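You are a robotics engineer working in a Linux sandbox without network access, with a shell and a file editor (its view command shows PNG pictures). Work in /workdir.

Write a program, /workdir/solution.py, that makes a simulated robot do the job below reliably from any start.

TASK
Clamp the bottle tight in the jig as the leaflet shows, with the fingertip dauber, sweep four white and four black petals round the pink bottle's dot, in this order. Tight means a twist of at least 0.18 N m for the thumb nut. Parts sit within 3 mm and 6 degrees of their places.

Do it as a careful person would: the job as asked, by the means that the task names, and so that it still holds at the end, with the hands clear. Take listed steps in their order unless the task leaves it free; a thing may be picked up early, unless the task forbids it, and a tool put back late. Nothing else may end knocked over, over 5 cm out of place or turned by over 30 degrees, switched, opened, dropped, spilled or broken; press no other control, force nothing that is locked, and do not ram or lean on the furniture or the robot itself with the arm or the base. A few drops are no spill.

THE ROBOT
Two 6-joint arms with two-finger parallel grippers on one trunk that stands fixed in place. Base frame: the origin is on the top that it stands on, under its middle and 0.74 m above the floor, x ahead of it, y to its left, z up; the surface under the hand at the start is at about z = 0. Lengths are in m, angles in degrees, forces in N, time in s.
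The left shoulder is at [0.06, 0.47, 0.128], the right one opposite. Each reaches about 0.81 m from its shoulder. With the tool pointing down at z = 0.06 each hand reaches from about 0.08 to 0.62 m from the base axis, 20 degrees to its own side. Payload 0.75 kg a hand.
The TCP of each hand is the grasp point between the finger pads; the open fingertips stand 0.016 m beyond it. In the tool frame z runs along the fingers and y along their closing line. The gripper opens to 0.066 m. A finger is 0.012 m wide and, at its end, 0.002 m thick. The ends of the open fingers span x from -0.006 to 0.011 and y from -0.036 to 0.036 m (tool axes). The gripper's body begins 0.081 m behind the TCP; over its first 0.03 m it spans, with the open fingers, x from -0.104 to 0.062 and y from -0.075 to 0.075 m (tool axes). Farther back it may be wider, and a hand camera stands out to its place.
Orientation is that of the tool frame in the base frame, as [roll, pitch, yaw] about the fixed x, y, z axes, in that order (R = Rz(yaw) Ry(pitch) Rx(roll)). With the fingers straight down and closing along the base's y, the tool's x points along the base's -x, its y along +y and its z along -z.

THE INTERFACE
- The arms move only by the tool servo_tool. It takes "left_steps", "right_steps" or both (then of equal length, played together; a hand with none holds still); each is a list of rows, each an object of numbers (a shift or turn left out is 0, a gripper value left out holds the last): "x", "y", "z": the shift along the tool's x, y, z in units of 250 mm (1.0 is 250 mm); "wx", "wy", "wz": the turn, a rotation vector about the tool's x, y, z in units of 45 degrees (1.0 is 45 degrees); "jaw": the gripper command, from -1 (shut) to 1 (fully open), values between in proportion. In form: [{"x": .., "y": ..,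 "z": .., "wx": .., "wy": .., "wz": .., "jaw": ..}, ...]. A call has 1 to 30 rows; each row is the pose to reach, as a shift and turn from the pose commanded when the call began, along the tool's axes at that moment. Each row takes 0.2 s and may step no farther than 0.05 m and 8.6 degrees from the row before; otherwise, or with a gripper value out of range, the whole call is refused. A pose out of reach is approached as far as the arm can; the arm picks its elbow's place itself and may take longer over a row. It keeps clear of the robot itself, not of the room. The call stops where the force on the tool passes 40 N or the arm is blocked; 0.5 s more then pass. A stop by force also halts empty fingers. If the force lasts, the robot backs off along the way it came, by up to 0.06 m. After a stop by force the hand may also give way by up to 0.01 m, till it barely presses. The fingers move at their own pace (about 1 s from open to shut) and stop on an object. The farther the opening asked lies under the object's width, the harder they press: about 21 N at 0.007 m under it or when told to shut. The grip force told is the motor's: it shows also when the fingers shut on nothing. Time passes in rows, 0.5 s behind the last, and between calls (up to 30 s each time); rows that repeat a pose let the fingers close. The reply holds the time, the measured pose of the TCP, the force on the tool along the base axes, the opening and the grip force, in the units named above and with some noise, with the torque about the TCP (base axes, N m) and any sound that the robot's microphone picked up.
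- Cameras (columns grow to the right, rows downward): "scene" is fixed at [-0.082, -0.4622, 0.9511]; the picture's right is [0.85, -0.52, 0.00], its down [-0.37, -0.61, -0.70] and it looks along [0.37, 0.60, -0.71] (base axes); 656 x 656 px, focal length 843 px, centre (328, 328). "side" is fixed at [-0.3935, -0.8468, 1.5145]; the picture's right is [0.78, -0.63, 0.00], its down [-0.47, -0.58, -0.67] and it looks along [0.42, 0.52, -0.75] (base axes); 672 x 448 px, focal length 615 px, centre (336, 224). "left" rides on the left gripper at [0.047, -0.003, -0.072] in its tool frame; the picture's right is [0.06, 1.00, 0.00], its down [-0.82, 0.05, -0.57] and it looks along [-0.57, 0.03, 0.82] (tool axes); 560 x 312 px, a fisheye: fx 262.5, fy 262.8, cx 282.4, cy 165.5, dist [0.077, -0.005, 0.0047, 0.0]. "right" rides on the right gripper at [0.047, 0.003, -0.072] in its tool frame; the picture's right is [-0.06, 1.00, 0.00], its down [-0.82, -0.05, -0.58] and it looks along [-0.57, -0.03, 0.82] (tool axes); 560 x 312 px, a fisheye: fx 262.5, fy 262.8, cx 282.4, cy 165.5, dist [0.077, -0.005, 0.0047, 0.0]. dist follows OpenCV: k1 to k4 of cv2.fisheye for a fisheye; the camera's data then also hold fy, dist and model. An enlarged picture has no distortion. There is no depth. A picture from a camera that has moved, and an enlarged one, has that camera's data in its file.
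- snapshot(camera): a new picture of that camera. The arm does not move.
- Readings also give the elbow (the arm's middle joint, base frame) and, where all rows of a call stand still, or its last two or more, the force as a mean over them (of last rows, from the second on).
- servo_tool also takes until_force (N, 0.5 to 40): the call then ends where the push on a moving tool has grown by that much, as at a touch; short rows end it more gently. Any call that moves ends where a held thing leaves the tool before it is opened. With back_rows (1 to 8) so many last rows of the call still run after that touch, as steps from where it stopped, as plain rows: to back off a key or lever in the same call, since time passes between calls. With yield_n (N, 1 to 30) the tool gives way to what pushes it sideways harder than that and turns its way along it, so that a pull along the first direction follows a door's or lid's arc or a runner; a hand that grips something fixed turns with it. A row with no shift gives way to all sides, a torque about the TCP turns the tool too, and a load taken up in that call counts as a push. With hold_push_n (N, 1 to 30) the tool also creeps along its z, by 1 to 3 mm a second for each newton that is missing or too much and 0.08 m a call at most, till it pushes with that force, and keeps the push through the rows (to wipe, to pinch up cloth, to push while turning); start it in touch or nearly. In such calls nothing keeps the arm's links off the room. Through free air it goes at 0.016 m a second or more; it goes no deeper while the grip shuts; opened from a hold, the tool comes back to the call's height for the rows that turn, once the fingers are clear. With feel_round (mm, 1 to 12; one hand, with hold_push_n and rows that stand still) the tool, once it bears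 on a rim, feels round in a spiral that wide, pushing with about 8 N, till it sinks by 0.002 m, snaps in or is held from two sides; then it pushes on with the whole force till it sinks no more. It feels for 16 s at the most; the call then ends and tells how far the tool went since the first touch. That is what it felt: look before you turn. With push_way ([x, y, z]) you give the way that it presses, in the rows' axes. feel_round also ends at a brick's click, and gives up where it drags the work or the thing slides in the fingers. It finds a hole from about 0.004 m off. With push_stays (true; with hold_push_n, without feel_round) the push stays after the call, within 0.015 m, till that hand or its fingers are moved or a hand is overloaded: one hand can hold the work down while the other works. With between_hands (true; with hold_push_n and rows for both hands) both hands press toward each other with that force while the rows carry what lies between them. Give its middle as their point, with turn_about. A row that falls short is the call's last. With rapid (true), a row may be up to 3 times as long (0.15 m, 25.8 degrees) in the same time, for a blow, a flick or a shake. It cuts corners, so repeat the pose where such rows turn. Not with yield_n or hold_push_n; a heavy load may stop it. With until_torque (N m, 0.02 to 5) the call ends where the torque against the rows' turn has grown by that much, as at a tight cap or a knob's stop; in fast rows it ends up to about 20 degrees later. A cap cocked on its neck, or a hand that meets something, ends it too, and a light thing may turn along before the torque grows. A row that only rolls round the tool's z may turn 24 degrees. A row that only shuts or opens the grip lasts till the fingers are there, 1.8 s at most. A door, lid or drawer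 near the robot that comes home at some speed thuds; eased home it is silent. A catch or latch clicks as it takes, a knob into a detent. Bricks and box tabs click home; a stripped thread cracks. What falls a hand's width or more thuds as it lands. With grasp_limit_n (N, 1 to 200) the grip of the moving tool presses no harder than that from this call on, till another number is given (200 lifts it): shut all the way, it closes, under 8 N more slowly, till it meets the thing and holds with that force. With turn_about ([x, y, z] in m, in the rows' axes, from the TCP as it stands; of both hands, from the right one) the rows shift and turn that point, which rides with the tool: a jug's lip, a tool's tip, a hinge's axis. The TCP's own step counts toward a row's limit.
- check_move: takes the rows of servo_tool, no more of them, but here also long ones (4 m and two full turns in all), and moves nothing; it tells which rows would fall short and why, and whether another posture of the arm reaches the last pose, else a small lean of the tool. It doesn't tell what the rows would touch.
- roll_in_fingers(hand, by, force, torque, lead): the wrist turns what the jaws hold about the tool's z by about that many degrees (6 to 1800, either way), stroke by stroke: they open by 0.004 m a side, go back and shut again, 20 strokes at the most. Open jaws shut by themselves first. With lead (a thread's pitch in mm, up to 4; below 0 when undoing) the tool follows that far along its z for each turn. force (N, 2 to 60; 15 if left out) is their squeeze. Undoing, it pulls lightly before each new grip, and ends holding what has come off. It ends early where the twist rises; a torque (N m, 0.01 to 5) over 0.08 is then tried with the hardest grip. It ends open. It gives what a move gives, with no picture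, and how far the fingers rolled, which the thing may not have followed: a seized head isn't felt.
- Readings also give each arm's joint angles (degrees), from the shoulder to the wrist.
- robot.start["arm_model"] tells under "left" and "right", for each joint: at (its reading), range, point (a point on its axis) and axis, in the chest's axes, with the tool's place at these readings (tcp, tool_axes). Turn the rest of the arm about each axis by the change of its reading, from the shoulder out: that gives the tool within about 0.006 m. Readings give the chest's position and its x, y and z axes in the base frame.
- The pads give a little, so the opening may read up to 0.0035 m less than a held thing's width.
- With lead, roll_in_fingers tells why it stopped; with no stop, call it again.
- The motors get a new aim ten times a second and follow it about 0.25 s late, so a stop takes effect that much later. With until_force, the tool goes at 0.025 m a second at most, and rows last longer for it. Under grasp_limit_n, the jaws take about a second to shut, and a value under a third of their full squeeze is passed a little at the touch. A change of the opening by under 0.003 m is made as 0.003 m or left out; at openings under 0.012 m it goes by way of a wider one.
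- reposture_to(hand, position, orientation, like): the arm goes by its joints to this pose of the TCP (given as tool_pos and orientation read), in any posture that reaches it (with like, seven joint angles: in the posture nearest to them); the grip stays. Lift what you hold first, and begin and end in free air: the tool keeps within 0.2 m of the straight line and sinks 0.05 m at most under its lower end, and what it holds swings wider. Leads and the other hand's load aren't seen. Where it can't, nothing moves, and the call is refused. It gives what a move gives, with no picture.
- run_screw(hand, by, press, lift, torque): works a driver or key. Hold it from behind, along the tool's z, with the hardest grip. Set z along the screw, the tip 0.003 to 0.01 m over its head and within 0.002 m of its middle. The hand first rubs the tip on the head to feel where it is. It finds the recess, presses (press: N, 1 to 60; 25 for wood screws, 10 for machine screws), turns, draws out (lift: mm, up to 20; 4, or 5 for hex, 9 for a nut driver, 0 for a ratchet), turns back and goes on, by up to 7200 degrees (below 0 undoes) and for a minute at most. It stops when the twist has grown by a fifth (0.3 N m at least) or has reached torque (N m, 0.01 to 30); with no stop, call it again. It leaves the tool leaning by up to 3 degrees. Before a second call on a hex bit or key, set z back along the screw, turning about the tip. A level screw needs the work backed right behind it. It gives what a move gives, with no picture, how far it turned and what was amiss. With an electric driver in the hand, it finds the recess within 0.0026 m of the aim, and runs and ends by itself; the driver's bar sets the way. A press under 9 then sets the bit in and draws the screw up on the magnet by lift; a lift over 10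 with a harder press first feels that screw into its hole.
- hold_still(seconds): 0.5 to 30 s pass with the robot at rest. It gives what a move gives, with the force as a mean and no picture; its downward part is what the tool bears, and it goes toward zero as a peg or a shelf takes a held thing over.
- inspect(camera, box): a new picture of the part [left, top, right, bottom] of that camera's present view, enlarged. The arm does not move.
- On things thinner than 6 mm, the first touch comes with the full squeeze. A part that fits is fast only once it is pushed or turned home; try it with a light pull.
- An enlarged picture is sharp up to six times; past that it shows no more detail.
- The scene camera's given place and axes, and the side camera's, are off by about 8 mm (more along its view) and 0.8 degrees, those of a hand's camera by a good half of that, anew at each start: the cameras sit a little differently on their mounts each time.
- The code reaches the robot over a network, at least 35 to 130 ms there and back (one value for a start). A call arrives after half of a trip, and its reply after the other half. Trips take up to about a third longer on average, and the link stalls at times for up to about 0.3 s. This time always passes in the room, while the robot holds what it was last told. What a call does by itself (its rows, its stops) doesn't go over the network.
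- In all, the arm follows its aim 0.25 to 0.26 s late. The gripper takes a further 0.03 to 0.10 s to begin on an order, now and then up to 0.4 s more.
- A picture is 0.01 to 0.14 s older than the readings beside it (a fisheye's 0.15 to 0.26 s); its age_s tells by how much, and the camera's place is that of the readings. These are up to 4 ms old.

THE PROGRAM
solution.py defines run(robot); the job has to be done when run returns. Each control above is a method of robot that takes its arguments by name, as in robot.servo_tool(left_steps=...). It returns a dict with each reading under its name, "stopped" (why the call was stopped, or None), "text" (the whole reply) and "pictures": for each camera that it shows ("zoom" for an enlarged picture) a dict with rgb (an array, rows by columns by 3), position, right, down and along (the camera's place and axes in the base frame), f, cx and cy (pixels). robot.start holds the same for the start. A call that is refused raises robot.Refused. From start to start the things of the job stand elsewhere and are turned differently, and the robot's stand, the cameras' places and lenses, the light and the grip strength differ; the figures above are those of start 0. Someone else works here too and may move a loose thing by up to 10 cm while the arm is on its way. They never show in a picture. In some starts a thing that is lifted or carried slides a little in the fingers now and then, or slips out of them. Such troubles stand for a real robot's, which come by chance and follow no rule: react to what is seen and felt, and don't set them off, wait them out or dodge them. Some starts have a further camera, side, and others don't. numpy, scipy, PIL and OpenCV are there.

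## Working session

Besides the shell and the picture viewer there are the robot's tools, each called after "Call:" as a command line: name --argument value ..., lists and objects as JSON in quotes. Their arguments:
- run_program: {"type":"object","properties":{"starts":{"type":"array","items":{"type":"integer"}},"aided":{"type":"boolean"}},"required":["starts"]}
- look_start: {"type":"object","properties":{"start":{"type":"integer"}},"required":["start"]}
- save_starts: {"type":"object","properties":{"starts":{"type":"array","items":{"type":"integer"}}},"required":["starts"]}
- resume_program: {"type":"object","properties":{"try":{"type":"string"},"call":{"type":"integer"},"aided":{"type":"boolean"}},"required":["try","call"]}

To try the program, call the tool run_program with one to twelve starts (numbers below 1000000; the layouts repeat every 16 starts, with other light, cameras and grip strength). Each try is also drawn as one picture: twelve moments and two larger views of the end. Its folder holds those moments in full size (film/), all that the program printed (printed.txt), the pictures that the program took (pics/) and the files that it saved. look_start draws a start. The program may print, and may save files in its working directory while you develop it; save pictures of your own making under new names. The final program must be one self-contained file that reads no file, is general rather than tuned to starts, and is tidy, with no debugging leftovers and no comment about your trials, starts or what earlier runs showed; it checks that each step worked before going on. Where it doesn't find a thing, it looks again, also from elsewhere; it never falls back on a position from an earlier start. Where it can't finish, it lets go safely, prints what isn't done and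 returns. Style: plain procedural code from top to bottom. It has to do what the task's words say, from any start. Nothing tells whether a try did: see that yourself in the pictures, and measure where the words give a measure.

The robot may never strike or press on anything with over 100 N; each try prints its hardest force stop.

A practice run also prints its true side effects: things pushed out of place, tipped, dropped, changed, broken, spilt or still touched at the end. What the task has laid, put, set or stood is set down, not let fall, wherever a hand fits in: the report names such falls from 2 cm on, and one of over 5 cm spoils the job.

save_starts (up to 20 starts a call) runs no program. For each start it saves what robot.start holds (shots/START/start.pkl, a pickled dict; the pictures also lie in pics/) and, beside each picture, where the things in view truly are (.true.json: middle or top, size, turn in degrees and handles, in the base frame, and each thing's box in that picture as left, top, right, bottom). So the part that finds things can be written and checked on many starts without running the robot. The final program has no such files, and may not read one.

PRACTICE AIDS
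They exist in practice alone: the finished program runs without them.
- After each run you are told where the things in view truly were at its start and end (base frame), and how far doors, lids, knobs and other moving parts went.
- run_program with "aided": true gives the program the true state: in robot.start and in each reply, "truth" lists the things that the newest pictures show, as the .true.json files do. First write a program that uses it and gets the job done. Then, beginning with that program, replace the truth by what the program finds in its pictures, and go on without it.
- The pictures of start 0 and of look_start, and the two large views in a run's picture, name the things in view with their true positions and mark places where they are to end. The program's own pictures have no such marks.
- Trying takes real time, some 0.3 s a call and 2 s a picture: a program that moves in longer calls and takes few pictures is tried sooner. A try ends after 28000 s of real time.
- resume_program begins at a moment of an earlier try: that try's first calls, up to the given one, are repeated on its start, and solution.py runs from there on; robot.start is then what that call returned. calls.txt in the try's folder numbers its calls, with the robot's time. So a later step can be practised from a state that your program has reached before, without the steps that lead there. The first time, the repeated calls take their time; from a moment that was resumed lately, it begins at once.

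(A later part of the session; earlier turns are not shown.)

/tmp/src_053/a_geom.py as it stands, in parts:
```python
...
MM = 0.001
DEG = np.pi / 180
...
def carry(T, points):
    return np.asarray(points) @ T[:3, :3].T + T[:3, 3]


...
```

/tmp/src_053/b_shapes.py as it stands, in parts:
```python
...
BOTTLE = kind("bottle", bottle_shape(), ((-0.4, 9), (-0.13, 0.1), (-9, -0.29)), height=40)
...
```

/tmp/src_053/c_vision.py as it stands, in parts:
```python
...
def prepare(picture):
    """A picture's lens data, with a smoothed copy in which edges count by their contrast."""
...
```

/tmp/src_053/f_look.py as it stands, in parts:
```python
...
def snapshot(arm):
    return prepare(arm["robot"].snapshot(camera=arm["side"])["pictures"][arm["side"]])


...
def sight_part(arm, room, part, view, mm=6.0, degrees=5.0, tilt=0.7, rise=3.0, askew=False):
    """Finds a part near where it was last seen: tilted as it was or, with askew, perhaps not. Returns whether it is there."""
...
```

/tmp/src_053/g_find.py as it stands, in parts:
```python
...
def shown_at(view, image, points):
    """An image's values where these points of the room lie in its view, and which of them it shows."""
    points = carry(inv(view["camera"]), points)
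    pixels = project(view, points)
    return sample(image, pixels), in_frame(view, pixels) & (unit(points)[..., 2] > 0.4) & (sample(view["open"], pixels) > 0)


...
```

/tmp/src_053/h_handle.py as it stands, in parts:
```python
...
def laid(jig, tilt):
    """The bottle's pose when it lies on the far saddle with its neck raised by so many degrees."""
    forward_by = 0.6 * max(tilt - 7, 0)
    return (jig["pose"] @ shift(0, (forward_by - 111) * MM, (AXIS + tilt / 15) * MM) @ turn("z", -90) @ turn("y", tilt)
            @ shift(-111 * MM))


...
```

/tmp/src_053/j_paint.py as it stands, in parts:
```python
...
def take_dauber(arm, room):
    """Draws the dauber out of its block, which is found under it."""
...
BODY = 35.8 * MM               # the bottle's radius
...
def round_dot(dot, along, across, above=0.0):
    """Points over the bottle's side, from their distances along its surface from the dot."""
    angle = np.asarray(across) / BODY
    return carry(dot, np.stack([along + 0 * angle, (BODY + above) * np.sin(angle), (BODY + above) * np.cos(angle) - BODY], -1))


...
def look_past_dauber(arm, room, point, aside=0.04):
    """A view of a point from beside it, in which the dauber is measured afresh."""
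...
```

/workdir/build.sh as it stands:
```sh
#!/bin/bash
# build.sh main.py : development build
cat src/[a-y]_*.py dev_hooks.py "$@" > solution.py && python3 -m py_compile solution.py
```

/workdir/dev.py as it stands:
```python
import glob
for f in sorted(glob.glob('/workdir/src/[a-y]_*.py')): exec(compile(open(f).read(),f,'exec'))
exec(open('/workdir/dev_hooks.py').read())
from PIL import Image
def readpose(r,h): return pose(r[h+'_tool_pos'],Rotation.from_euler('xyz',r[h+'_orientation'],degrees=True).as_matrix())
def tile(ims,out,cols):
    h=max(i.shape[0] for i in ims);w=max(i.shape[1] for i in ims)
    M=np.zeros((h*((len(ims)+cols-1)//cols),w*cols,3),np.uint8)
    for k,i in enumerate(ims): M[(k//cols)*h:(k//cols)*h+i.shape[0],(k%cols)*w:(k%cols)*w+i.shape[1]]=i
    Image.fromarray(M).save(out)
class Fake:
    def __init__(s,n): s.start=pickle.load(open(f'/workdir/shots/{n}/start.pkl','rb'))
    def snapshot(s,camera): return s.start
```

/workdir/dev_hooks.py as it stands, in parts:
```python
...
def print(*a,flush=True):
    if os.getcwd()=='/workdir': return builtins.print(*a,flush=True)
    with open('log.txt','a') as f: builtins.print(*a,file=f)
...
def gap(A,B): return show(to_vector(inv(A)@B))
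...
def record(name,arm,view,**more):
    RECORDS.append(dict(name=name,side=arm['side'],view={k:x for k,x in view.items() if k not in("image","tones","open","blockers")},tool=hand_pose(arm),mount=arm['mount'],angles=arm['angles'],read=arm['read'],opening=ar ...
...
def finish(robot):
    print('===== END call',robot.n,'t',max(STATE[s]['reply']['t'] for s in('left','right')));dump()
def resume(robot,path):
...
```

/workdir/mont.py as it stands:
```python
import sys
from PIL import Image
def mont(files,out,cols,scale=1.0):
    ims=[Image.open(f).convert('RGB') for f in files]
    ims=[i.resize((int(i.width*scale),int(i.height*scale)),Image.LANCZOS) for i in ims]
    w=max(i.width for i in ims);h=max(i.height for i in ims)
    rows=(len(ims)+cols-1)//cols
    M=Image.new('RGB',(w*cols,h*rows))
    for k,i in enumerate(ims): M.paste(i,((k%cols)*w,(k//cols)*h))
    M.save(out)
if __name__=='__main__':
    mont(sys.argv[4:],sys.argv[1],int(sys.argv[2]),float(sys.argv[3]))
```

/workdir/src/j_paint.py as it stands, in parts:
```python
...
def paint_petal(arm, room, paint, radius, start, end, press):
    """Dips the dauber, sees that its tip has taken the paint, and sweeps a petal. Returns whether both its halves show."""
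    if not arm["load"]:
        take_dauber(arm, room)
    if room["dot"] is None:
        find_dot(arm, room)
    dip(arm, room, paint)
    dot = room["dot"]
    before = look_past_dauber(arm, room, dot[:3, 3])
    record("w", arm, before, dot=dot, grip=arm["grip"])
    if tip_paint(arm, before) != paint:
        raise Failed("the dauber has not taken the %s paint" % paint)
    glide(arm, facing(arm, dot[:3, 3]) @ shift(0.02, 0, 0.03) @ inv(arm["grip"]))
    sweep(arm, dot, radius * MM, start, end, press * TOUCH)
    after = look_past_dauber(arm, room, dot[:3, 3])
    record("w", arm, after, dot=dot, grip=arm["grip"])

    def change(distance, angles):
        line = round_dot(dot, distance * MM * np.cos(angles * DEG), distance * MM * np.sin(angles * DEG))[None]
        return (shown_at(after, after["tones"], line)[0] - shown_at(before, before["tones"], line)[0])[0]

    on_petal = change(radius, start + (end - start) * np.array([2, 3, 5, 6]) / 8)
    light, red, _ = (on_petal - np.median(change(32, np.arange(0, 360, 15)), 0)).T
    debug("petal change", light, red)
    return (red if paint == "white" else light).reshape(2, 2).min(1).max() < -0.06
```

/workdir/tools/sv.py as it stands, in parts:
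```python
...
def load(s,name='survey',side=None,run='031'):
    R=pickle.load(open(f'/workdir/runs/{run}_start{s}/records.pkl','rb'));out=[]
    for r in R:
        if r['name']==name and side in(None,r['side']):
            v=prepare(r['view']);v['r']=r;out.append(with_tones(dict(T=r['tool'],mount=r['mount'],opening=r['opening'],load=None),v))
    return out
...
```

View /tmp/roses.png

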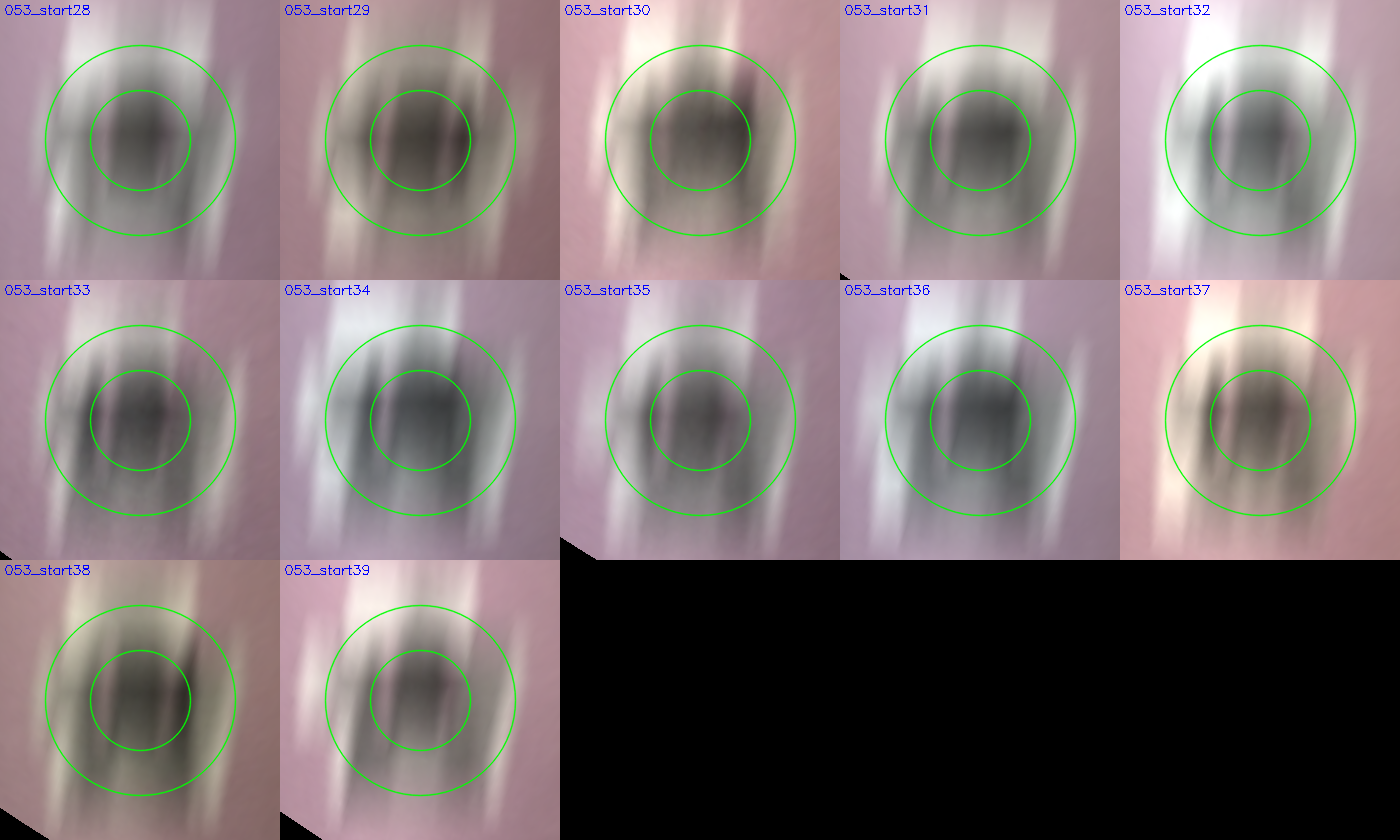

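View /tmp/m.png

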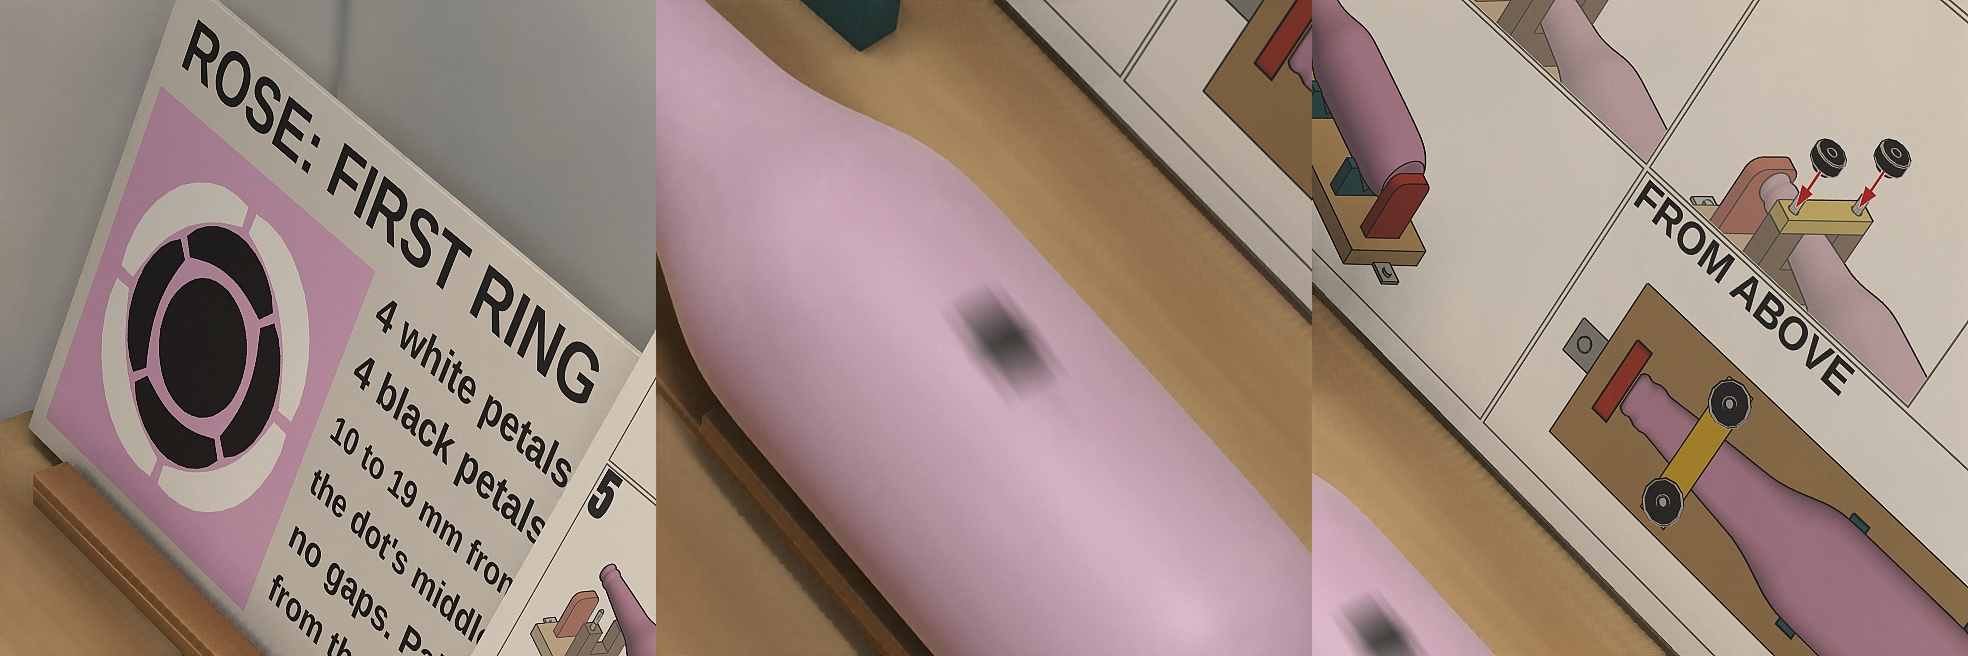

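```bash
cd /workdir; cat src/g_find.py src/g_survey.py
```

```text
# ---------------------------------------------------------------- finding the jig and calibrating on it

CELL = 0.003
MAP_X, MAP_Y = np.meshgrid(np.arange(-0.1, 0.8, CELL), np.arange(-0.8, 0.8, CELL))


def shown_at(view, image, points):
    """An image's values where these points of the room lie in its view, and which of them it shows."""
    points = carry(inv(view["camera"]), points)
    pixels = project(view, points)
    return sample(image, pixels), in_frame(view, pixels) & (unit(points)[..., 2] > 0.4) & (sample(view["open"], pixels) > 0)


def level(z):
    return np.stack([MAP_X, MAP_Y, np.full_like(MAP_X, z)], -1)


def share(views, images, points):
    """The mean of the images' values at points, over the views that show them; a lone view counts less."""
    values, shown = map(np.array, zip(*[shown_at(view, image, points) for view, image in zip(views, images)]))
    return (values * shown).sum(0) / (shown.sum(0) + 0.3)


def find_flat(views, shape_of_thing, allowed=True):
    """The pose on the table at which the long edges of a flat thing's top suit the pictures best."""
    heights, counts = np.unique(shape_of_thing["edges"][:, 2], return_counts=True)
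    edges = shape_of_thing["edges"][shape_of_thing["edges"][:, 2] == heights[counts.argmax()]][::4]
    laid_out = [shown_at(view, view["image"], level(edges[0, 2])) for view in views]
    maps = sum(edge_maps({"image": image}, 1) * shown for image, shown in laid_out) / (sum(shown for _, shown in laid_out) + 0.3)
    border = int(np.linalg.norm(edges[:, :2], axis=1).max() / CELL) + 2
    maps = np.pad(np.float32(maps * allowed), ((0, 0), (border, border), (border, border)))
    rows, columns = MAP_X.shape
    results = []
    for yaw in range(0, 360, 2):
        R = turn("z", yaw)[:3, :3]
        cells, along = np.round(edges[:, :3] @ R.T / CELL).astype(int) + border, edges[:, 3:] @ R.T
        bins = np.round(np.arctan2(-along[:, 0], along[:, 1]) * 8 / np.pi).astype(int) % 8
        merit = sum(maps[k, v:v + rows, u:u + columns] for k, (u, v, _) in zip(bins, cells))
        best = np.unravel_index(merit.argmax(), merit.shape)
        results.append((merit[best], shift(MAP_X[best], MAP_Y[best]) @ turn("z", yaw)))
    return max(results, key=lambda result: result[0])[1]


def find_jig(robot):
    """The jig as one of the fixed cameras shows it."""
    for camera in [name for name in ("scene", "side") if name in robot.start["pictures"]] * 2:
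        view = prepare(robot.snapshot(camera=camera)["pictures"][camera])
        jig = placed(jig_shape(), find_flat([view], jig_shape()), (30, 30, 0), (0, 0, 3))
        fit([view], view["told"], [jig], doubt=np.diag(spread(8, 0.8) ** 2))
        debug("jig by", camera, jig["match"], jig["pose"][:3, 3] / MM, heading(jig["pose"]))
        if jig["match"] > 0.55:
            return placed(jig["shape"], jig["pose"])
    raise Failed("the jig was not found")


def jig_views(arm, room):
    """Joint angles at which the hand is above the jig and sees many of its edges, each with their number."""
    jig, lens, rng, views = room["jig"], prepare(arm["robot"].start["pictures"][arm["side"]]), np.random.default_rng(0), []
    for _ in range(250):
        point = carry(jig["pose"], [0, rng.uniform(-0.15, 0.15), 0.018])
        bearing = np.arctan2(*(point - arm["foot"])[1::-1]) / DEG
        tool = aimed(arm, point, rng.uniform(0.24, 0.36), bearing + rng.uniform(-120, 120), rng.uniform(-25, 25))
        tool = pose(tool[:3, 3]) @ turn("z", bearing) @ turn("y", rng.uniform(-15, 10)) @ turn("z", -bearing) @ pose(R=tool[:3, :3])
        above = carry(inv(jig["pose"]), tool[:3, 3])
        angles = angles_for(arm, tool) if abs(above[0]) < 0.11 and above[2] > 0.18 else None
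        if angles is not None and angles[1] > -12:
            count = len(visible_edges(lens, tool @ arm["mount"], jig, own_blockers(arm, tool)))
            if count > 330:
                views.append((angles, count))
    return views


def calibrate_on_jig(arm, room):
    """Looks at the jig from many postures, each as unlike the earlier ones as can be."""
    views, visited = jig_views(arm, room), []
    debug(len(views), "jig views")
    while views and len(visited) < 14 and len(arm["sightings"]) < 7:
        if arm["sightings"]:
            merits = [min(np.linalg.norm((angles - other) * [1, 1, 1, 1, 1, 0.4]) for other in visited)
                      for angles, _ in views]
        else:
            merits = [count for _, count in views]
        angles, _ = views.pop(int(np.argmax(merits)))
        for station in find_way(arm, room, angles):
            swing(arm, station)
        if not visited:
            find_mount(arm)
        visited.append(angles)
        view = snapshot(arm)
        sight_jig(arm, room, view, wide_search=True)
        record("calib", arm, view)
    debug("errors", arm["errors"])
    if len(arm["sightings"]) < 4:
        raise Failed("the %s camera does not make out the jig" % arm["side"])

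# ---------------------------------------------------------------- surveying the table

# Places to look from: degrees inward from straight ahead of an arm's foot, distance from it, and the hand's lean.
NEAR_FAN = ((82, 0.27, 25), (62, 0.27, 25), (42, 0.27, 25), (22, 0.27, 25), (2, 0.27, 25))
FAR_FAN = ((5, 0.39, 10), (16, 0.4, -10), (28, 0.41, 10), (42, 0.41, -10), (52, 0.42, 10))


def blot(view, image, thing):
    """Clears the pixels of an image that a thing takes up in the view."""
    for body in thing["shape"]["solids"]:
        pixels = project(view, carry(inv(view["camera"]) @ thing["pose"], skin([body], 5)))
        cv2.fillConvexPoly(image, cv2.convexHull(pixels.round().astype(np.int32)), 0)


def with_tones(arm, view):
    """Adds to a hand camera's view where it truly was, what the hand hides, and its colours beside the wood's."""
    view["camera"], view["blockers"] = hand_pose(arm) @ arm["mount"], own_blockers(arm, hand_pose(arm))
    for blocker in view["blockers"]:
        blot(view, view["open"], blocker)
    tones = view["image"] @ np.float32([[1 / 3, 1, 0], [1 / 3, -1, 1], [1 / 3, 0, -1]])
    warm = (view["open"] > 0) & (tones[..., 2] > 0) & (np.abs(tones[..., 1] + tones[..., 2] - 0.6) < 0.3)
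    view["tones"] = tones - np.median(tones[warm], 0)
    return view


def of_colour(view, colour):
    """How surely, from 0 to 1, each pixel lies within a colour's ranges."""
    low, high = np.float32(colour).T
    return np.clip(0.5 + np.minimum(view["tones"] - low, high - view["tones"]) / np.float32([0.2, 0.06, 0.06]), 0, 1).min(-1)


def dark_spots(view):
    """How surely, from 0 to 1, each pixel is darker than what lies round it, which broad shadows on the wood are not."""
    return np.clip(cv2.morphologyEx(view["tones"][..., 0], cv2.MORPH_BLACKHAT, np.ones((71, 71))) / 0.15 - 1, 0, 1)


def look_round(arm, room, fan, aside=0.0):
    """Views of the table from a fan of high places; aside, in degrees, gives other places than the usual ones."""
    views, inward = [], -np.sign(arm["foot"][1])
    for bearing, radius, lean in fan:
        place = pose(arm["foot"] + arm["errors"][10:] * MM) @ turn("z", inward * (bearing + aside))
        travel(arm, room, place @ shift(radius, 0, 0.25) @ turn("z", -2 * inward * aside) @ turn("y", lean) @ DOWN)
        view = snapshot(arm)
        sight_jig(arm, room, view)
        views.append(with_tones(arm, view))
        record("survey", arm, views[-1], jig=room["jig"]["pose"], foot=arm["foot"])
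    return views


def find_walls(views):
    """The robot's trunk, and, from where the wood ends in something pale, the wall at the left and the cards at the back."""
    paper, wood = (share(views, [of_colour(view, colour) for view in views], level(0)) for colour in (PAPER, WOOD))
    votes = paper - 3 * (wood > 0.5)
    back, left = (np.cumsum(np.flip(votes, axis), axis) for axis in (1, 0))
    walled = left.max(0) > 20
    wall = np.median(MAP_Y[::-1, 0][left.argmax(0)][walled]) / MM if walled.sum() > 30 else 900.0
    solids = [block((-600, 1000), (wall - margin, 1000), (z, 1000)) for margin, z in ((0, -10), (47, 250))]
    solids.append(solid([(x, y, z) for x, z in ((70, -10), (70, 90), (0, 400), (-300, -10), (-300, 400)) for y in (-70, 70)]))
    ys = MAP_Y[:, 0] / MM
    feet = np.where((back.max(1) > 5) & (ys < wall - 10), MAP_X[0, ::-1][back.argmax(1)], MAP_X.max()) / MM
    feet, first = grey_opening(median_filter(feet, 9), 61), 0
    for k in range(8, len(feet)):
        if k == len(feet) - 1 or (k - first >= 8 and np.ptp(feet[first:k + 1]) > 7):
            foot = feet[first:k].min() - 2
            solids.append(solid([(x, y, z) for x, z in ((foot, 0), (foot + 65, 280), (1000, 0), (1000, 280))
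                                 for y in (ys[first] - 3, ys[k] + 3)]))
            first = k
    return [placed(shape([], solids), np.eye(4))]


def refine(views, thing, blockers):
    """Fits a standing thing's edges in each view that shows it, and takes their middle. Returns how many views agree."""
    poses = []
    for view in views:
        camera, hiding = view["camera"], view["blockers"] + blockers
        seen = placed(thing["shape"], thing["pose"], (7, 7, 0), (1, 1, 5))
        facing_eye = ~hidden(camera[:3, 3], carry(seen["pose"], outline(seen, camera[:3, 3])[:, :3]), [seen])
        if len(visible_edges(view, camera, seen, hiding)) > 0.7 * facing_eye.sum():
            if locate(view, camera, [seen], hiding)["match"] > 0.75:
                poses.append(to_vector(inv(thing["pose"]) @ seen["pose"]))
    if not poses:
        return 0
    middle = np.median(poses, 0)
    thing["pose"] = thing["pose"] @ from_vector(middle * [1, 1, 0, 0, 0, 1])
    return (np.linalg.norm((poses - middle)[:, :3], axis=1) < 4 * MM).sum()


def covers(thing, points, margin):
    """Which points lie over a thing, within a margin."""
    corners = carry(thing["pose"], np.concatenate([body["corners"] for body in thing["shape"]["solids"]]))
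    sides = ConvexHull(corners[:, :2]).equations
    return (points[..., :2] @ sides[:, :2].T + sides[:, 2]).max(-1) < margin


def find_rack(arm, room, views):
    rack = placed(rack_shape(), find_flat(views, rack_shape(), open_table(arm, room)))
    return [rack] if refine(views, rack, []) else []


def open_table(arm, room, with_jig=False):
    """The cells of the map that are ahead of the robot, within an arm's reach and not behind a wall."""
    cells = level(0.001)
    away = np.linalg.norm(cells - arm["foot"] - arm["errors"][10:] * MM, axis=-1)
    free = (MAP_X > 0) & (away > 0.115) & (away < 0.6)
    free &= with_jig | ~covers(room["jig"], cells, 0.004)
    for body in room["walls"][0]["shape"]["solids"]:
        free &= (cells @ body["planes"][:, :3].T + body["planes"][:, 3]).max(-1) > 0
    return free


def on_floor(room, T):
    """A pose over the table, raised where the rack or the jig's plate lies under it."""
    floors = [(rack, RACK_FLOOR) for rack in room["racks"]] + [(room["jig"], PLATE)]
    return shift(z=sum(height * MM for thing, height in floors if covers(thing, T[:3, 3], 0))) @ T


def find_posture(views, part, spot, coloured, blockers):
    """The merit and the pose of a part near a spot: its present one, or a posture whose edges and colour suit the views better.

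    coloured tells, for many poses, how much of the part lies on its colour.
    """
    views = [view for view in views if shown_at(view, view["open"], spot[None, None, :3, 3])[1].all()]
    maps = {slack: [edge_maps(view, min(slack, 3)) for view in views] for slack in (5, 3, 2, 1)}
    sort = part["kind"]
    size = np.linalg.norm(np.ptp(sort["skin"], axis=0)) / MM

    def edges_at(T):
        return [visible_edges(view, view["camera"], placed(sort["shape"], T), view["blockers"] + blockers) for view in views]

    def merit(tries, slack, edges):
        agreeing = sum(len(seen) * (agreement(view, strengths, inv(view["camera"]) @ tries, seen[::1 + len(seen) // 60]) - 0.45)
                       for view, strengths, seen in zip(views, maps[slack], edges) if len(seen))
        return 0.15 + agreeing / usual_count + 0.5 * coloured(tries)

    usual_count = sum(map(len, edges_at(spot))) + 1
    results = [(merit(part["pose"][None], 1, edges_at(part["pose"]))[0], part["pose"], -1)]
    for rank, posture in enumerate(sort["postures"]):
        rise, tilt = (size / 25, size / 12) if rank else (0, 0)
        seeds = np.array([climb(spot @ turn("z", yaw), np.diag(spread(np.array([size / 6, size / 6, rise]), np.array([0, 0, 17])) ** 2),
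                                lambda tries, _: coloured(tries @ posture), 120) for yaw in range(0, 360, 45)])
        colours = coloured(seeds @ posture)
        for T in seeds[colours > colours.max() - 0.08]:
            edges = edges_at(T @ posture)
            T = climb(T, np.diag(spread(np.array([4, 4, rise]), np.array([tilt, tilt, 10])) ** 2),
                      lambda tries, slack: merit(tries @ posture, slack, edges), 240) @ posture
            results.append((merit(T[None], 1, edges_at(T))[0], T, rank))
    best = {}  # debug
    for r in sorted(results, key=lambda r: -r[0]): best.setdefault(r[2], round(float(r[0]), 2))  # debug
    debug("      postures", best)
    return max(results, key=lambda result: result[0])[:2]


def find_parts(arm, room, views, sort, count, any_posture, with_jig):
    """Up to so many parts of a sort: the places where the views agree on its colour and on its edges."""
    images = [of_colour(view, sort["colour"]) * (dark_spots(view) if sort is REST else 1) for view in views]
    points = sort["skin"][np.random.default_rng(0).permutation(len(sort["skin"]))[:70]]
    size, table, found = np.linalg.norm(points[:, :2], axis=1).max(), open_table(arm, room, with_jig), []
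    heights = [sort["postures"][0][2, 3] + np.percentile(points[:, 2], 70)] + [0.012] * any_posture + [0.03] * with_jig
    for (view, image), part in product(zip(views, images), room["parts"]):
        if part["kind"] is sort:
            blot(view, image, part)

    def coloured(tries, _=None, points=points):
        return share(views, images, points @ tries[:, :3, :3].transpose(0, 2, 1) + tries[:, None, :3, 3]).mean(1)

    while len(found) < count + 6 and sum(score > 0.75 for score, _ in found) < count:
        evidence = table * np.max([cv2.GaussianBlur(layer, (0, 0), 1.5) - cv2.GaussianBlur(layer, (0, 0), size / CELL + 3)
                                   for layer in (share(views, images, level(z)) for z in heights)], 0)
        cell = np.unravel_index(evidence.argmax(), evidence.shape)
        if evidence[cell] < 0.15:
            break
        spot = shift(MAP_X[cell], MAP_Y[cell])
        T = climb(spot @ sort["postures"][0], np.diag([size / 2, size / 2, 0, 0, 0, 2]) ** 2, coloured, 700)
        part = {**placed(sort["shape"], on_floor(room, T)), "kind": sort}
        agreeing = refine(views, part, room["parts"]) if coloured(part["pose"][None])[0] > 0.3 else 0
        score = coloured(part["pose"][None])[0] + (0.1 * min(agreeing, 3) if agreeing else -0.18)
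        if any_posture:
            score, T = find_posture(views, part, on_floor(room, spot), coloured, room["parts"])
            boss_up = sort is NUT and T[2, 2] > 0.9 and coloured(T[None], points=ring(0, 0, 17, 5.8)[:, :3])[0] < 0.4
            part["pose"] = T @ shift(z=17 * MM) @ turn("y", 180) if boss_up else T
        found.append((score, part))
        debug("   ", sort["name"], where(room, part["pose"]), "peak %.2f score %.2f" % (evidence[cell], score))
        table &= ~covers(part, level(0), 0.005) & (np.hypot(MAP_X - MAP_X[cell], MAP_Y - MAP_Y[cell]) > 0.015)
        for view, image in zip(views, images) if score > 0.4 else ():
            blot(view, image, part)
    return [part for score, part in sorted(found, key=lambda entry: -entry[0])[:count] if score > 0.5]


def find_paints(views, middle, reach):
    """The palette's big white and big black blob of paint within reach of a place, or None."""
    x, y = np.meshgrid(*[np.arange(-reach, reach, MM) + centre for centre in middle[:2]])
    cells, peaks = np.stack([x, y, np.full_like(x, 12 * MM)], -1), []
    for colour, radius in ((WHITE, 9.5), (BLACK, 7)):
        seen = share(views, [of_colour(view, colour) for view in views], cells)
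        round_spot = cv2.GaussianBlur(seen, (0, 0), 0.6 * radius) - cv2.GaussianBlur(seen, (0, 0), 1.2 * radius)
        tops = (round_spot == cv2.dilate(round_spot, np.ones((11, 11)))) & (round_spot > 0.12)
        peaks.append(list(zip(round_spot[tops], cells[tops])))
    pairs = [(white * black, {"white": a, "black": b}) for (white, a), (black, b) in product(*peaks)
             if 0.044 < np.linalg.norm(a - b) < 0.058 and white * black > 0.07]
    debug("    paints", [(round(float(v), 3), p["white"][:2] / MM, p["black"][:2] / MM) for v, p in sorted(pairs, key=lambda pair: -pair[0])[:3]])
    return max(pairs, key=lambda pair: pair[0])[1] if pairs else None


def find_loose(arm, room, fan, needed, views=(), upset=False):
    """Finds anew the needed parts that are not in the jig; where some are missing, looks from other places too.

    After an upset, parts may have fallen over, also on the jig's plate. Returns the views.
    """
    kept = [part for part in room["parts"] if part is arm["load"] or not any(part["kind"] is sort for sort, _ in needed)
            or (covers(room["jig"], part["pose"][:3, 3], 0) and not has_fallen(part))]
    views = list(views)
    for aside in (0, 10):
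        if aside or not views:
            views += look_round(arm, room, fan, aside)
        room["parts"], missing = list(kept), 0
        for sort, count in needed:
            count -= sum(part["kind"] is sort for part in kept)
            any_posture = upset and bool(sort["holds"])
            found = find_parts(arm, room, views, sort, count, any_posture, any_posture and aside > 0) if count else []
            room["parts"] += found
            missing += count - len(found)
        if not missing:
            break
    return views


def loose(room, sort):
    """The parts of a sort that are not yet fitted."""
    parts = [part for part in room["parts"] if part["kind"] is sort and not part.get("fitted")]
    if not parts:
        raise Failed("the %s is not found" % sort["name"])
    return parts


def forget(room, part):
    room["parts"] = [other for other in room["parts"] if other is not part]
```

```bash
cd /workdir; cat > /tmp/x7.py <<'EOF'

def true_y(robot):
    p=robot.snapshot(camera='scene')
    return [t['centre'] for t in p['truth'] if 'pink' in t['name']]
def run(robot):
    robot,left,right,room=resume(robot,'/workdir/runs/053_start34/state_21.pkl')
    arm=right
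    try:
        take_dauber(arm,room)
        place=laid(room['jig'],0)
        bottle=next(p for p in room['parts'] if p['kind'] is BOTTLE)
        print('TRUE',true_y(robot))
        for rep in range(2):
          for x,aside in ((0.145,0.04),(0.145,-0.04),(0.11,0.05),(0.11,-0.05),(0.09,0.07),(0.09,-0.07),(0.056,0.04)):
            try:
                view=look_past_dauber(arm,room,carry(place,[x,0,BODY]),aside)
            except Failed as f:
                print(x,aside,f);continue
            record('b',arm,view,grip=arm['grip'],room=pickle.dumps(room))
            bottle['pose']=place
            ok=sight_part(arm,room,bottle,view,3,0.3,0.2,0.7)
            print('RESULT',x,aside,ok,gap(place,bottle['pose']))
    except Failed as f: print('Stopped',f)
    finally: finish(robot)
EOF
./build.sh tools/common.py /tmp/x7.py
```

```text
(no output)
```

Call:
resume_program --try "053_start34" --call 836 --aided true

```text
start 34: the program ran to its end; ended at 1165 s after 43 calls; force stops 0; side effects: none; picture: runs/055_start34/film.png
truly, at the start (base frame, m): bottle saddle middle [0.284, 0.468, 0.023], turned 129.0 degrees; end stop middle [0.43, 0.485, 0.043], turned -90.0 degrees; bottle saddle middle [0.357, 0.154, 0.023], turned 157.0 degrees; end stop middle [0.43, 0.385, 0.043], turned -90.0 degrees; neck rest middle [0.202, 0.376, 0.037], turned 78.0 degrees; clamp bar middle [0.388, 0.556, 0.007], turned -24.0 degrees; pink bottle middle [0.43, 0.1, 0.04], turned 0.0 degrees; thumb nut middle [0.339, 0.364, 0.009], turned 77.0 degrees; thumb nut middle [0.318, 0.53, 0.009], turned -18.0 degrees; fingertip dauber middle [0.432, -0.125, 0.05], turned -90.0 degrees; drying rack middle [0.28, -0.285, 0.014], turned -90.0 degrees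; resin palette middle [0.442, -0.254, 0.008], turned 99.0 degrees; jig leaflet middle [0.634, 0.118, 0.133], turned -90.0 degrees; drying rack leaflet middle [0.624, -0.335, 0.133], turned -90.0 degrees
truly, at the end (base frame, m): bottle saddle middle [0.275, 0.005, 0.029], turned 90.0 degrees; end stop middle [0.275, -0.044, 0.045], turned -90.0 degrees; bottle saddle middle [0.275, 0.094, 0.029], turned 90.0 degrees; end stop middle [0.275, 0.264, 0.045], turned -90.0 degrees; neck rest middle [0.274, 0.2, 0.055], turned 89.0 degrees; clamp bar middle [0.275, 0.2, 0.099], turned 90.0 degrees; pink bottle middle [0.275, 0.109, 0.073], turned 0.0 degrees; thumb nut middle [0.239, 0.2, 0.115], turned 48.0 degrees; thumb nut middle [0.311, 0.2, 0.115], turned -89.0 degrees; fingertip dauber middle [0.298, 0.002, 0.206], turned -66.0 degrees; drying rack middle [0.28, -0.285, 0.014], turned -90.0 degrees; resin palette middle [0.442, -0.254, 0.008], turned 99.0 degrees; jig leaflet middle [0.634, 0.118, 0.133], turned -90.0 degrees
```

```bash
cd /workdir; grep -E "RESULT|TRUE|bottle match|jig match|Stopped|^0\." runs/055_start34/log.txt; python3 mont.py /tmp/m.png 4 0.42 $(ls runs/055_start34/k*_part.jpg | sed -n 5,11p)
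```

```text
TRUE [[0.275, 0.109, 0.073]]
jig match 0.91 of 122 [-0.59  0.13  0.16 -0.19 -0.15 -0.21]
bottle match 0.99 of 200 [ 0.16 -0.05  0.45  0.    0.06  0.  ]
RESULT 0.145 0.04 True [ 0.16 -0.05  0.45  0.    0.06  0.  ]
jig match 0.97 of 152 [ 0.58  0.89  0.44 -0.24 -0.08 -0.18]
bottle match 0.99 of 145 [ 0.83 -0.52  0.36  0.   -0.01 -0.08]
RESULT 0.145 -0.04 True [ 0.83 -0.52  0.36  0.   -0.01 -0.08]
jig match 0.91 of 128 [ 0.53  0.49 -0.27 -0.18  0.11 -0.18]
bottle match 0.88 of 230 [-3.21  0.79  1.07  0.   -0.04  0.19]
RESULT 0.11 0.05 True [-3.21  0.79  1.07  0.   -0.04  0.19]
jig match 0.98 of 118 [ 0.33  0.87 -0.03 -0.23 -0.09 -0.17]
bottle match 0.99 of 141 [ 1.07 -0.3   0.55  0.   -0.02 -0.1 ]
RESULT 0.11 -0.05 True [ 1.07 -0.3   0.55  0.   -0.02 -0.1 ]
jig match 0.94 of 116 [ 0.18  0.13  0.02 -0.16  0.14 -0.07]
bottle match 0.99 of 223 [-2.84  0.3   1.18 -0.    0.   -0.1 ]
RESULT 0.09 0.07 True [-2.84  0.3   1.18 -0.    0.   -0.1 ]
jig match 1.00 of 109 [-0.22  0.48 -0.09 -0.3  -0.12 -0.03]
bottle match 0.98 of 121 [ 0.75 -0.1   0.51  0.    0.05 -0.24]
RESULT 0.09 -0.07 True [ 0.75 -0.1   0.51  0.    0.05 -0.24]
jig match 0.92 of 102 [-0.33  0.09  0.11 -0.09 -0.05  0.22]
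bottle match 0.98 of 191 [-2.59  0.38  0.79 -0.    0.03 -0.14]
RESULT 0.056 0.04 True [-2.59  0.38  0.79 -0.    0.03 -0.14]
jig match 0.92 of 124 [ 0.07  0.58 -0.04 -0.29  0.05 -0.23]
bottle match 0.98 of 184 [ 0.48 -0.18  0.38  0.    0.06  0.09]
RESULT 0.145 0.04 True [ 0.48 -0.18  0.38  0.    0.06  0.09]
jig match 0.97 of 158 [ 0.32  0.53  0.53 -0.15 -0.15 -0.12]
bottle match 0.98 of 131 [ 1.01 -0.43  0.38  0.   -0.02 -0.11]
RESULT 0.145 -0.04 True [ 1.01 -0.43  0.38  0.   -0.02 -0.11]
jig match 0.91 of 124 [ 0.1   0.27 -0.07 -0.2   0.05 -0.11]
bottle match 0.92 of 229 [-3.75  0.58  1.19  0.   -0.03  0.14]
RESULT 0.11 0.05 True [-3.75  0.58  1.19  0.   -0.03  0.14]
jig match 0.99 of 116 [ 0.2   1.11 -0.22 -0.33 -0.19 -0.22]
bottle match 0.99 of 146 [ 0.99 -0.28  0.67  0.   -0.04 -0.07]
RESULT 0.11 -0.05 True [ 0.99 -0.28  0.67  0.   -0.04 -0.07]
jig match 0.93 of 117 [ 0.32  0.2  -0.27 -0.09  0.23 -0.06]
bottle match 1.00 of 225 [-2.78  0.29  1.22 -0.    0.01 -0.11]
RESULT 0.09 0.07 True [-2.78  0.29  1.22 -0.    0.01 -0.11]
jig match 0.99 of 110 [-0.31  0.31 -0.07 -0.25 -0.1  -0.02]
bottle match 0.98 of 121 [ 1.03 -0.21  0.56  0.    0.02 -0.17]
RESULT 0.09 -0.07 True [ 1.03 -0.21  0.56  0.    0.02 -0.17]
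jig match 0.93 of 100 [-0.21 -0.07 -0.28 -0.04  0.01 -0.04]
bottle match 0.98 of 190 [-2.56  0.57  1.01  0.   -0.02  0.06]
RESULT 0.056 0.04 True [-2.56  0.57  1.01  0.   -0.02  0.06]
```

View /tmp/m.png

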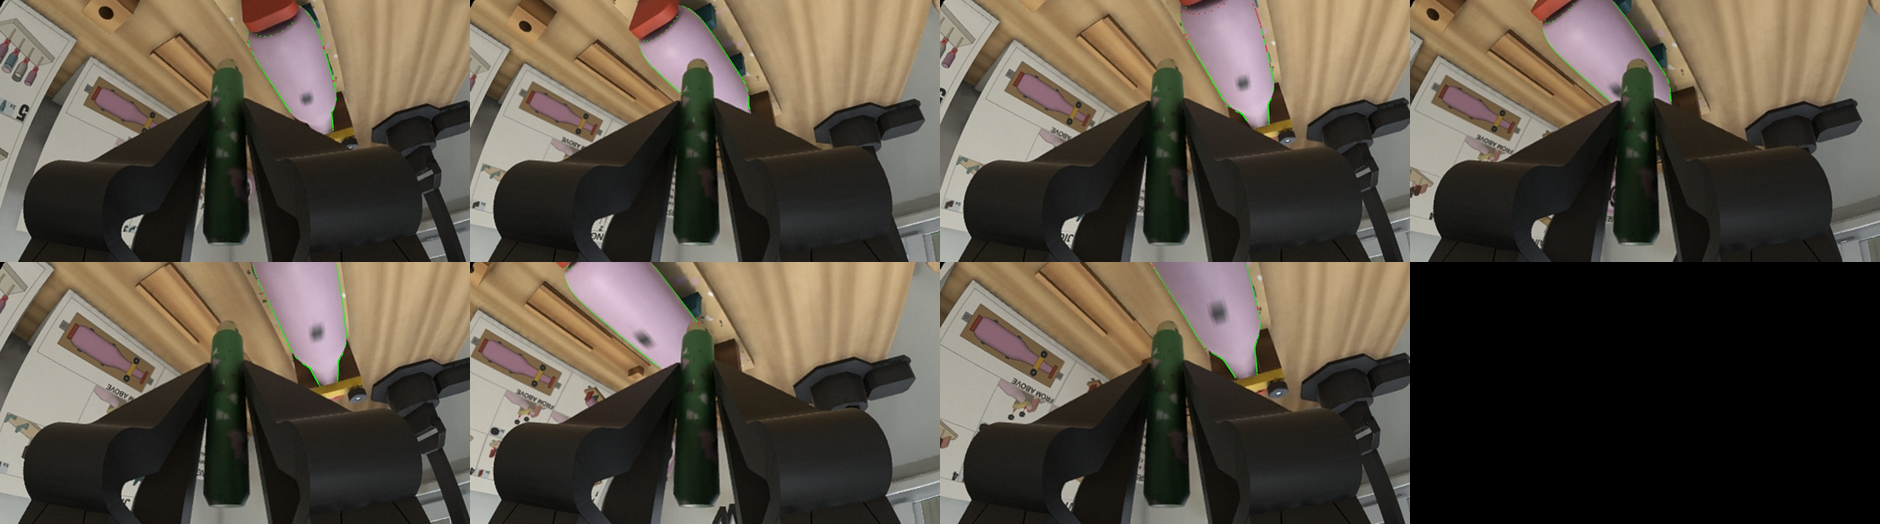

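```bash
cd /workdir; cat tools/ed.py; cat /tmp/t17.py
```

```text
class Ed:
    def __init__(s,p): s.p='/workdir/src/'+p;s.s=open(s.p).read()
    def rep(s,a,b,new):
        i=s.s.index(a);s.s=s.s[:i]+new+(s.s[s.s.index(b,i+1):] if b else '');s.save()
    def sub(s,a,b):
        assert s.s.count(a)==1,(s.s.count(a),a)
        s.s=s.s.replace(a,b);s.save()
    def add(s,t): s.s+=t;s.save()
    def save(s): open(s.p,'w').write(s.s)
import sys,re
exec(open('/workdir/dev.py').read())
rows=[]
for d in sys.argv[1:]:
    R=[r for r in pickle.load(open(d+'/records.pkl','rb')) if r['name']=='w']
    P=[]
    for blk in open(d+'/log.txt').read().split('=====')[1:]:
        p=[(float(a),float(b)) for a,b in re.findall(r'  r ([\d.]+) a (-?\d+)',blk)]
        if p: P.append(np.array(p))
    U=[]
    for r in R:
        v=r['view'];cam=r['tool']@r['mount'];dot=r['dot']
        a,b=np.meshgrid(np.arange(-25,25,.32)*MM,np.arange(-34,34,.32)*MM)
        px=project(v,carry(inv(cam),round_dot(dot,-b,-a)))
        im=np.log(sample(v['rgb'].astype(np.float32),px)+10);U.append(im)
    ims=[]
    for a,b,p in zip(U[0::2],U[1::2],P):
        df=b-a;df-=np.median(df[[0,1,2,-3,-2,-1]].reshape(-1,3),0)
        im=np.clip(128+350*df,0,255).astype(np.uint8).copy()
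        for rr,an in p: cv2.circle(im,(int((25-rr*np.sin(an*DEG))/.32),int((34-rr*np.cos(an*DEG))/.32)),2,(255,0,0),-1)
        cv2.circle(im,(78,106),2,(0,200,0),-1)
        ims.append(im)
    rows.append(np.hstack(ims+[ims[0]*0]*(10-len(ims))))
cv2.imwrite('/tmp/m.png',np.vstack(rows)[...,::-1])
```

```bash
cd /workdir; cat > /tmp/t18.py <<'EOF'
import sys,re
exec(open('/workdir/dev.py').read())
def tones(r):
    v=prepare(r['view']);v['camera']=r['tool']@r['mount']
    tones = v["image"] @ np.float32([[1 / 3, 1, 0], [1 / 3, -1, 1], [1 / 3, 0, -1]])
    warm = (tones[..., 2] > 0) & (np.abs(tones[..., 1] + tones[..., 2] - 0.6) < 0.3)
    v["tones"] = tones - np.median(tones[warm], 0)
    return v
def stat(before,after,dot,paint,radius,start,end):
    def change(distances, angles):
        d,a=np.meshgrid(np.array(distances)*MM,np.array(angles)*DEG)
        cells = round_dot(dot, d*np.cos(a), d*np.sin(a))
        return (shown_at(after, after["tones"], cells)[0] - shown_at(before, before["tones"], cells)[0]).reshape(-1,3)
    on=change(radius+np.arange(-3,4),np.linspace(start,end,21))
    light,red,_=(on-np.median(change([32],np.arange(0,360,15)),0)).T
    return np.percentile(red if paint=='white' else light,10)
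for d in sys.argv[1:]:
    R=[r for r in pickle.load(open(d+'/records.pkl','rb')) if r['name']=='w']
    P=[]
    for blk in open(d+'/log.txt').read().split('=====')[1:]:
        m=re.match(r' \d+ paint_petal (\w+) ([\d.]+) (-?\d+) (-?\d+) ([\d.]+)',blk)
        if m and 'petal change' in blk: P.append((m[1],float(m[2]),int(m[3]),int(m[4]),float(m[5])))
    if len(R)!=2*len(P): print(d,'mismatch');continue
    V=[tones(r) for r in R]
    s=[stat(V[2*k],V[2*k+1],R[2*k]['dot'],*p[:4]) for k,p in enumerate(P) if p[4]<1.3]
    n=[stat(V[2*k-1],V[2*k],R[2*k]['dot'],*p[:4]) for k,p in enumerate(P) if k and p[4]<1.3]
    print(d[-7:],np.array(s),'null',np.array(n))
EOF
python3 /tmp/t18.py runs/053_start{28,29,30,31,32,33,34,35,36,37,38,39}
```

```text
start28 [-0.13 -0.13 -0.13 -0.11 -0.2  -0.4  -0.36 -0.43] null [-0.   -0.   -0.   -0.05 -0.02 -0.02 -0.  ]
start29 [-0.14 -0.13 -0.14 -0.1  -0.26 -0.34 -0.45 -0.46] null [-0.   -0.   -0.   -0.   -0.05 -0.05 -0.01]
start30 [-0.15 -0.13 -0.13 -0.11 -0.06 -0.39 -0.34 -0.51] null [-0.03 -0.   -0.   -0.06 -0.05 -0.04 -0.01]
start31 [-0.14 -0.13 -0.13 -0.13 -0.14 -0.37 -0.52 -0.44] null [-0.01 -0.   -0.01 -0.06 -0.04 -0.03 -0.01]
start32 [-0.12 -0.12 -0.14 -0.11 -0.22 -0.44 -0.44 -0.41] null [-0.01 -0.   -0.   -0.03 -0.05 -0.02 -0.02]
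start33 [-0.14 -0.12 -0.13 -0.12 -0.16 -0.38 -0.53 -0.48] null [-0.01 -0.01 -0.01 -0.06 -0.06 -0.06 -0.01]
start34 [-0.14 -0.12 -0.13 -0.12 -0.13 -0.42 -0.28 -0.42] null [-0.   -0.01 -0.   -0.03 -0.03 -0.05  0.01]
start35 [-0.13 -0.13 -0.13 -0.11 -0.24 -0.38 -0.39 -0.45] null [-0.   -0.   -0.   -0.01 -0.05 -0.03 -0.  ]
start36 [-0.13 -0.12 -0.13 -0.13 -0.08 -0.4  -0.31 -0.49] null [-0.   -0.   -0.   -0.03 -0.04 -0.03 -0.  ]
start37 [-0.17 -0.14 -0.13 -0.12 -0.18 -0.42 -0.5  -0.49] null [-0.01 -0.   -0.01 -0.05 -0.06 -0.05 -0.  ]
start38 [-0.14 -0.13 -0.14 -0.11 -0.29 -0.42 -0.43 -0.61] null [-0.01 -0.01 -0.   -0.03 -0.04 -0.06  0.01]
start39 [-0.15 -0.13 -0.14 -0.14 -0.21 -0.39 -0.39 -0.42] null [-0.04 -0.01 -0.   -0.03 -0.04 -0.06  0.01]
```

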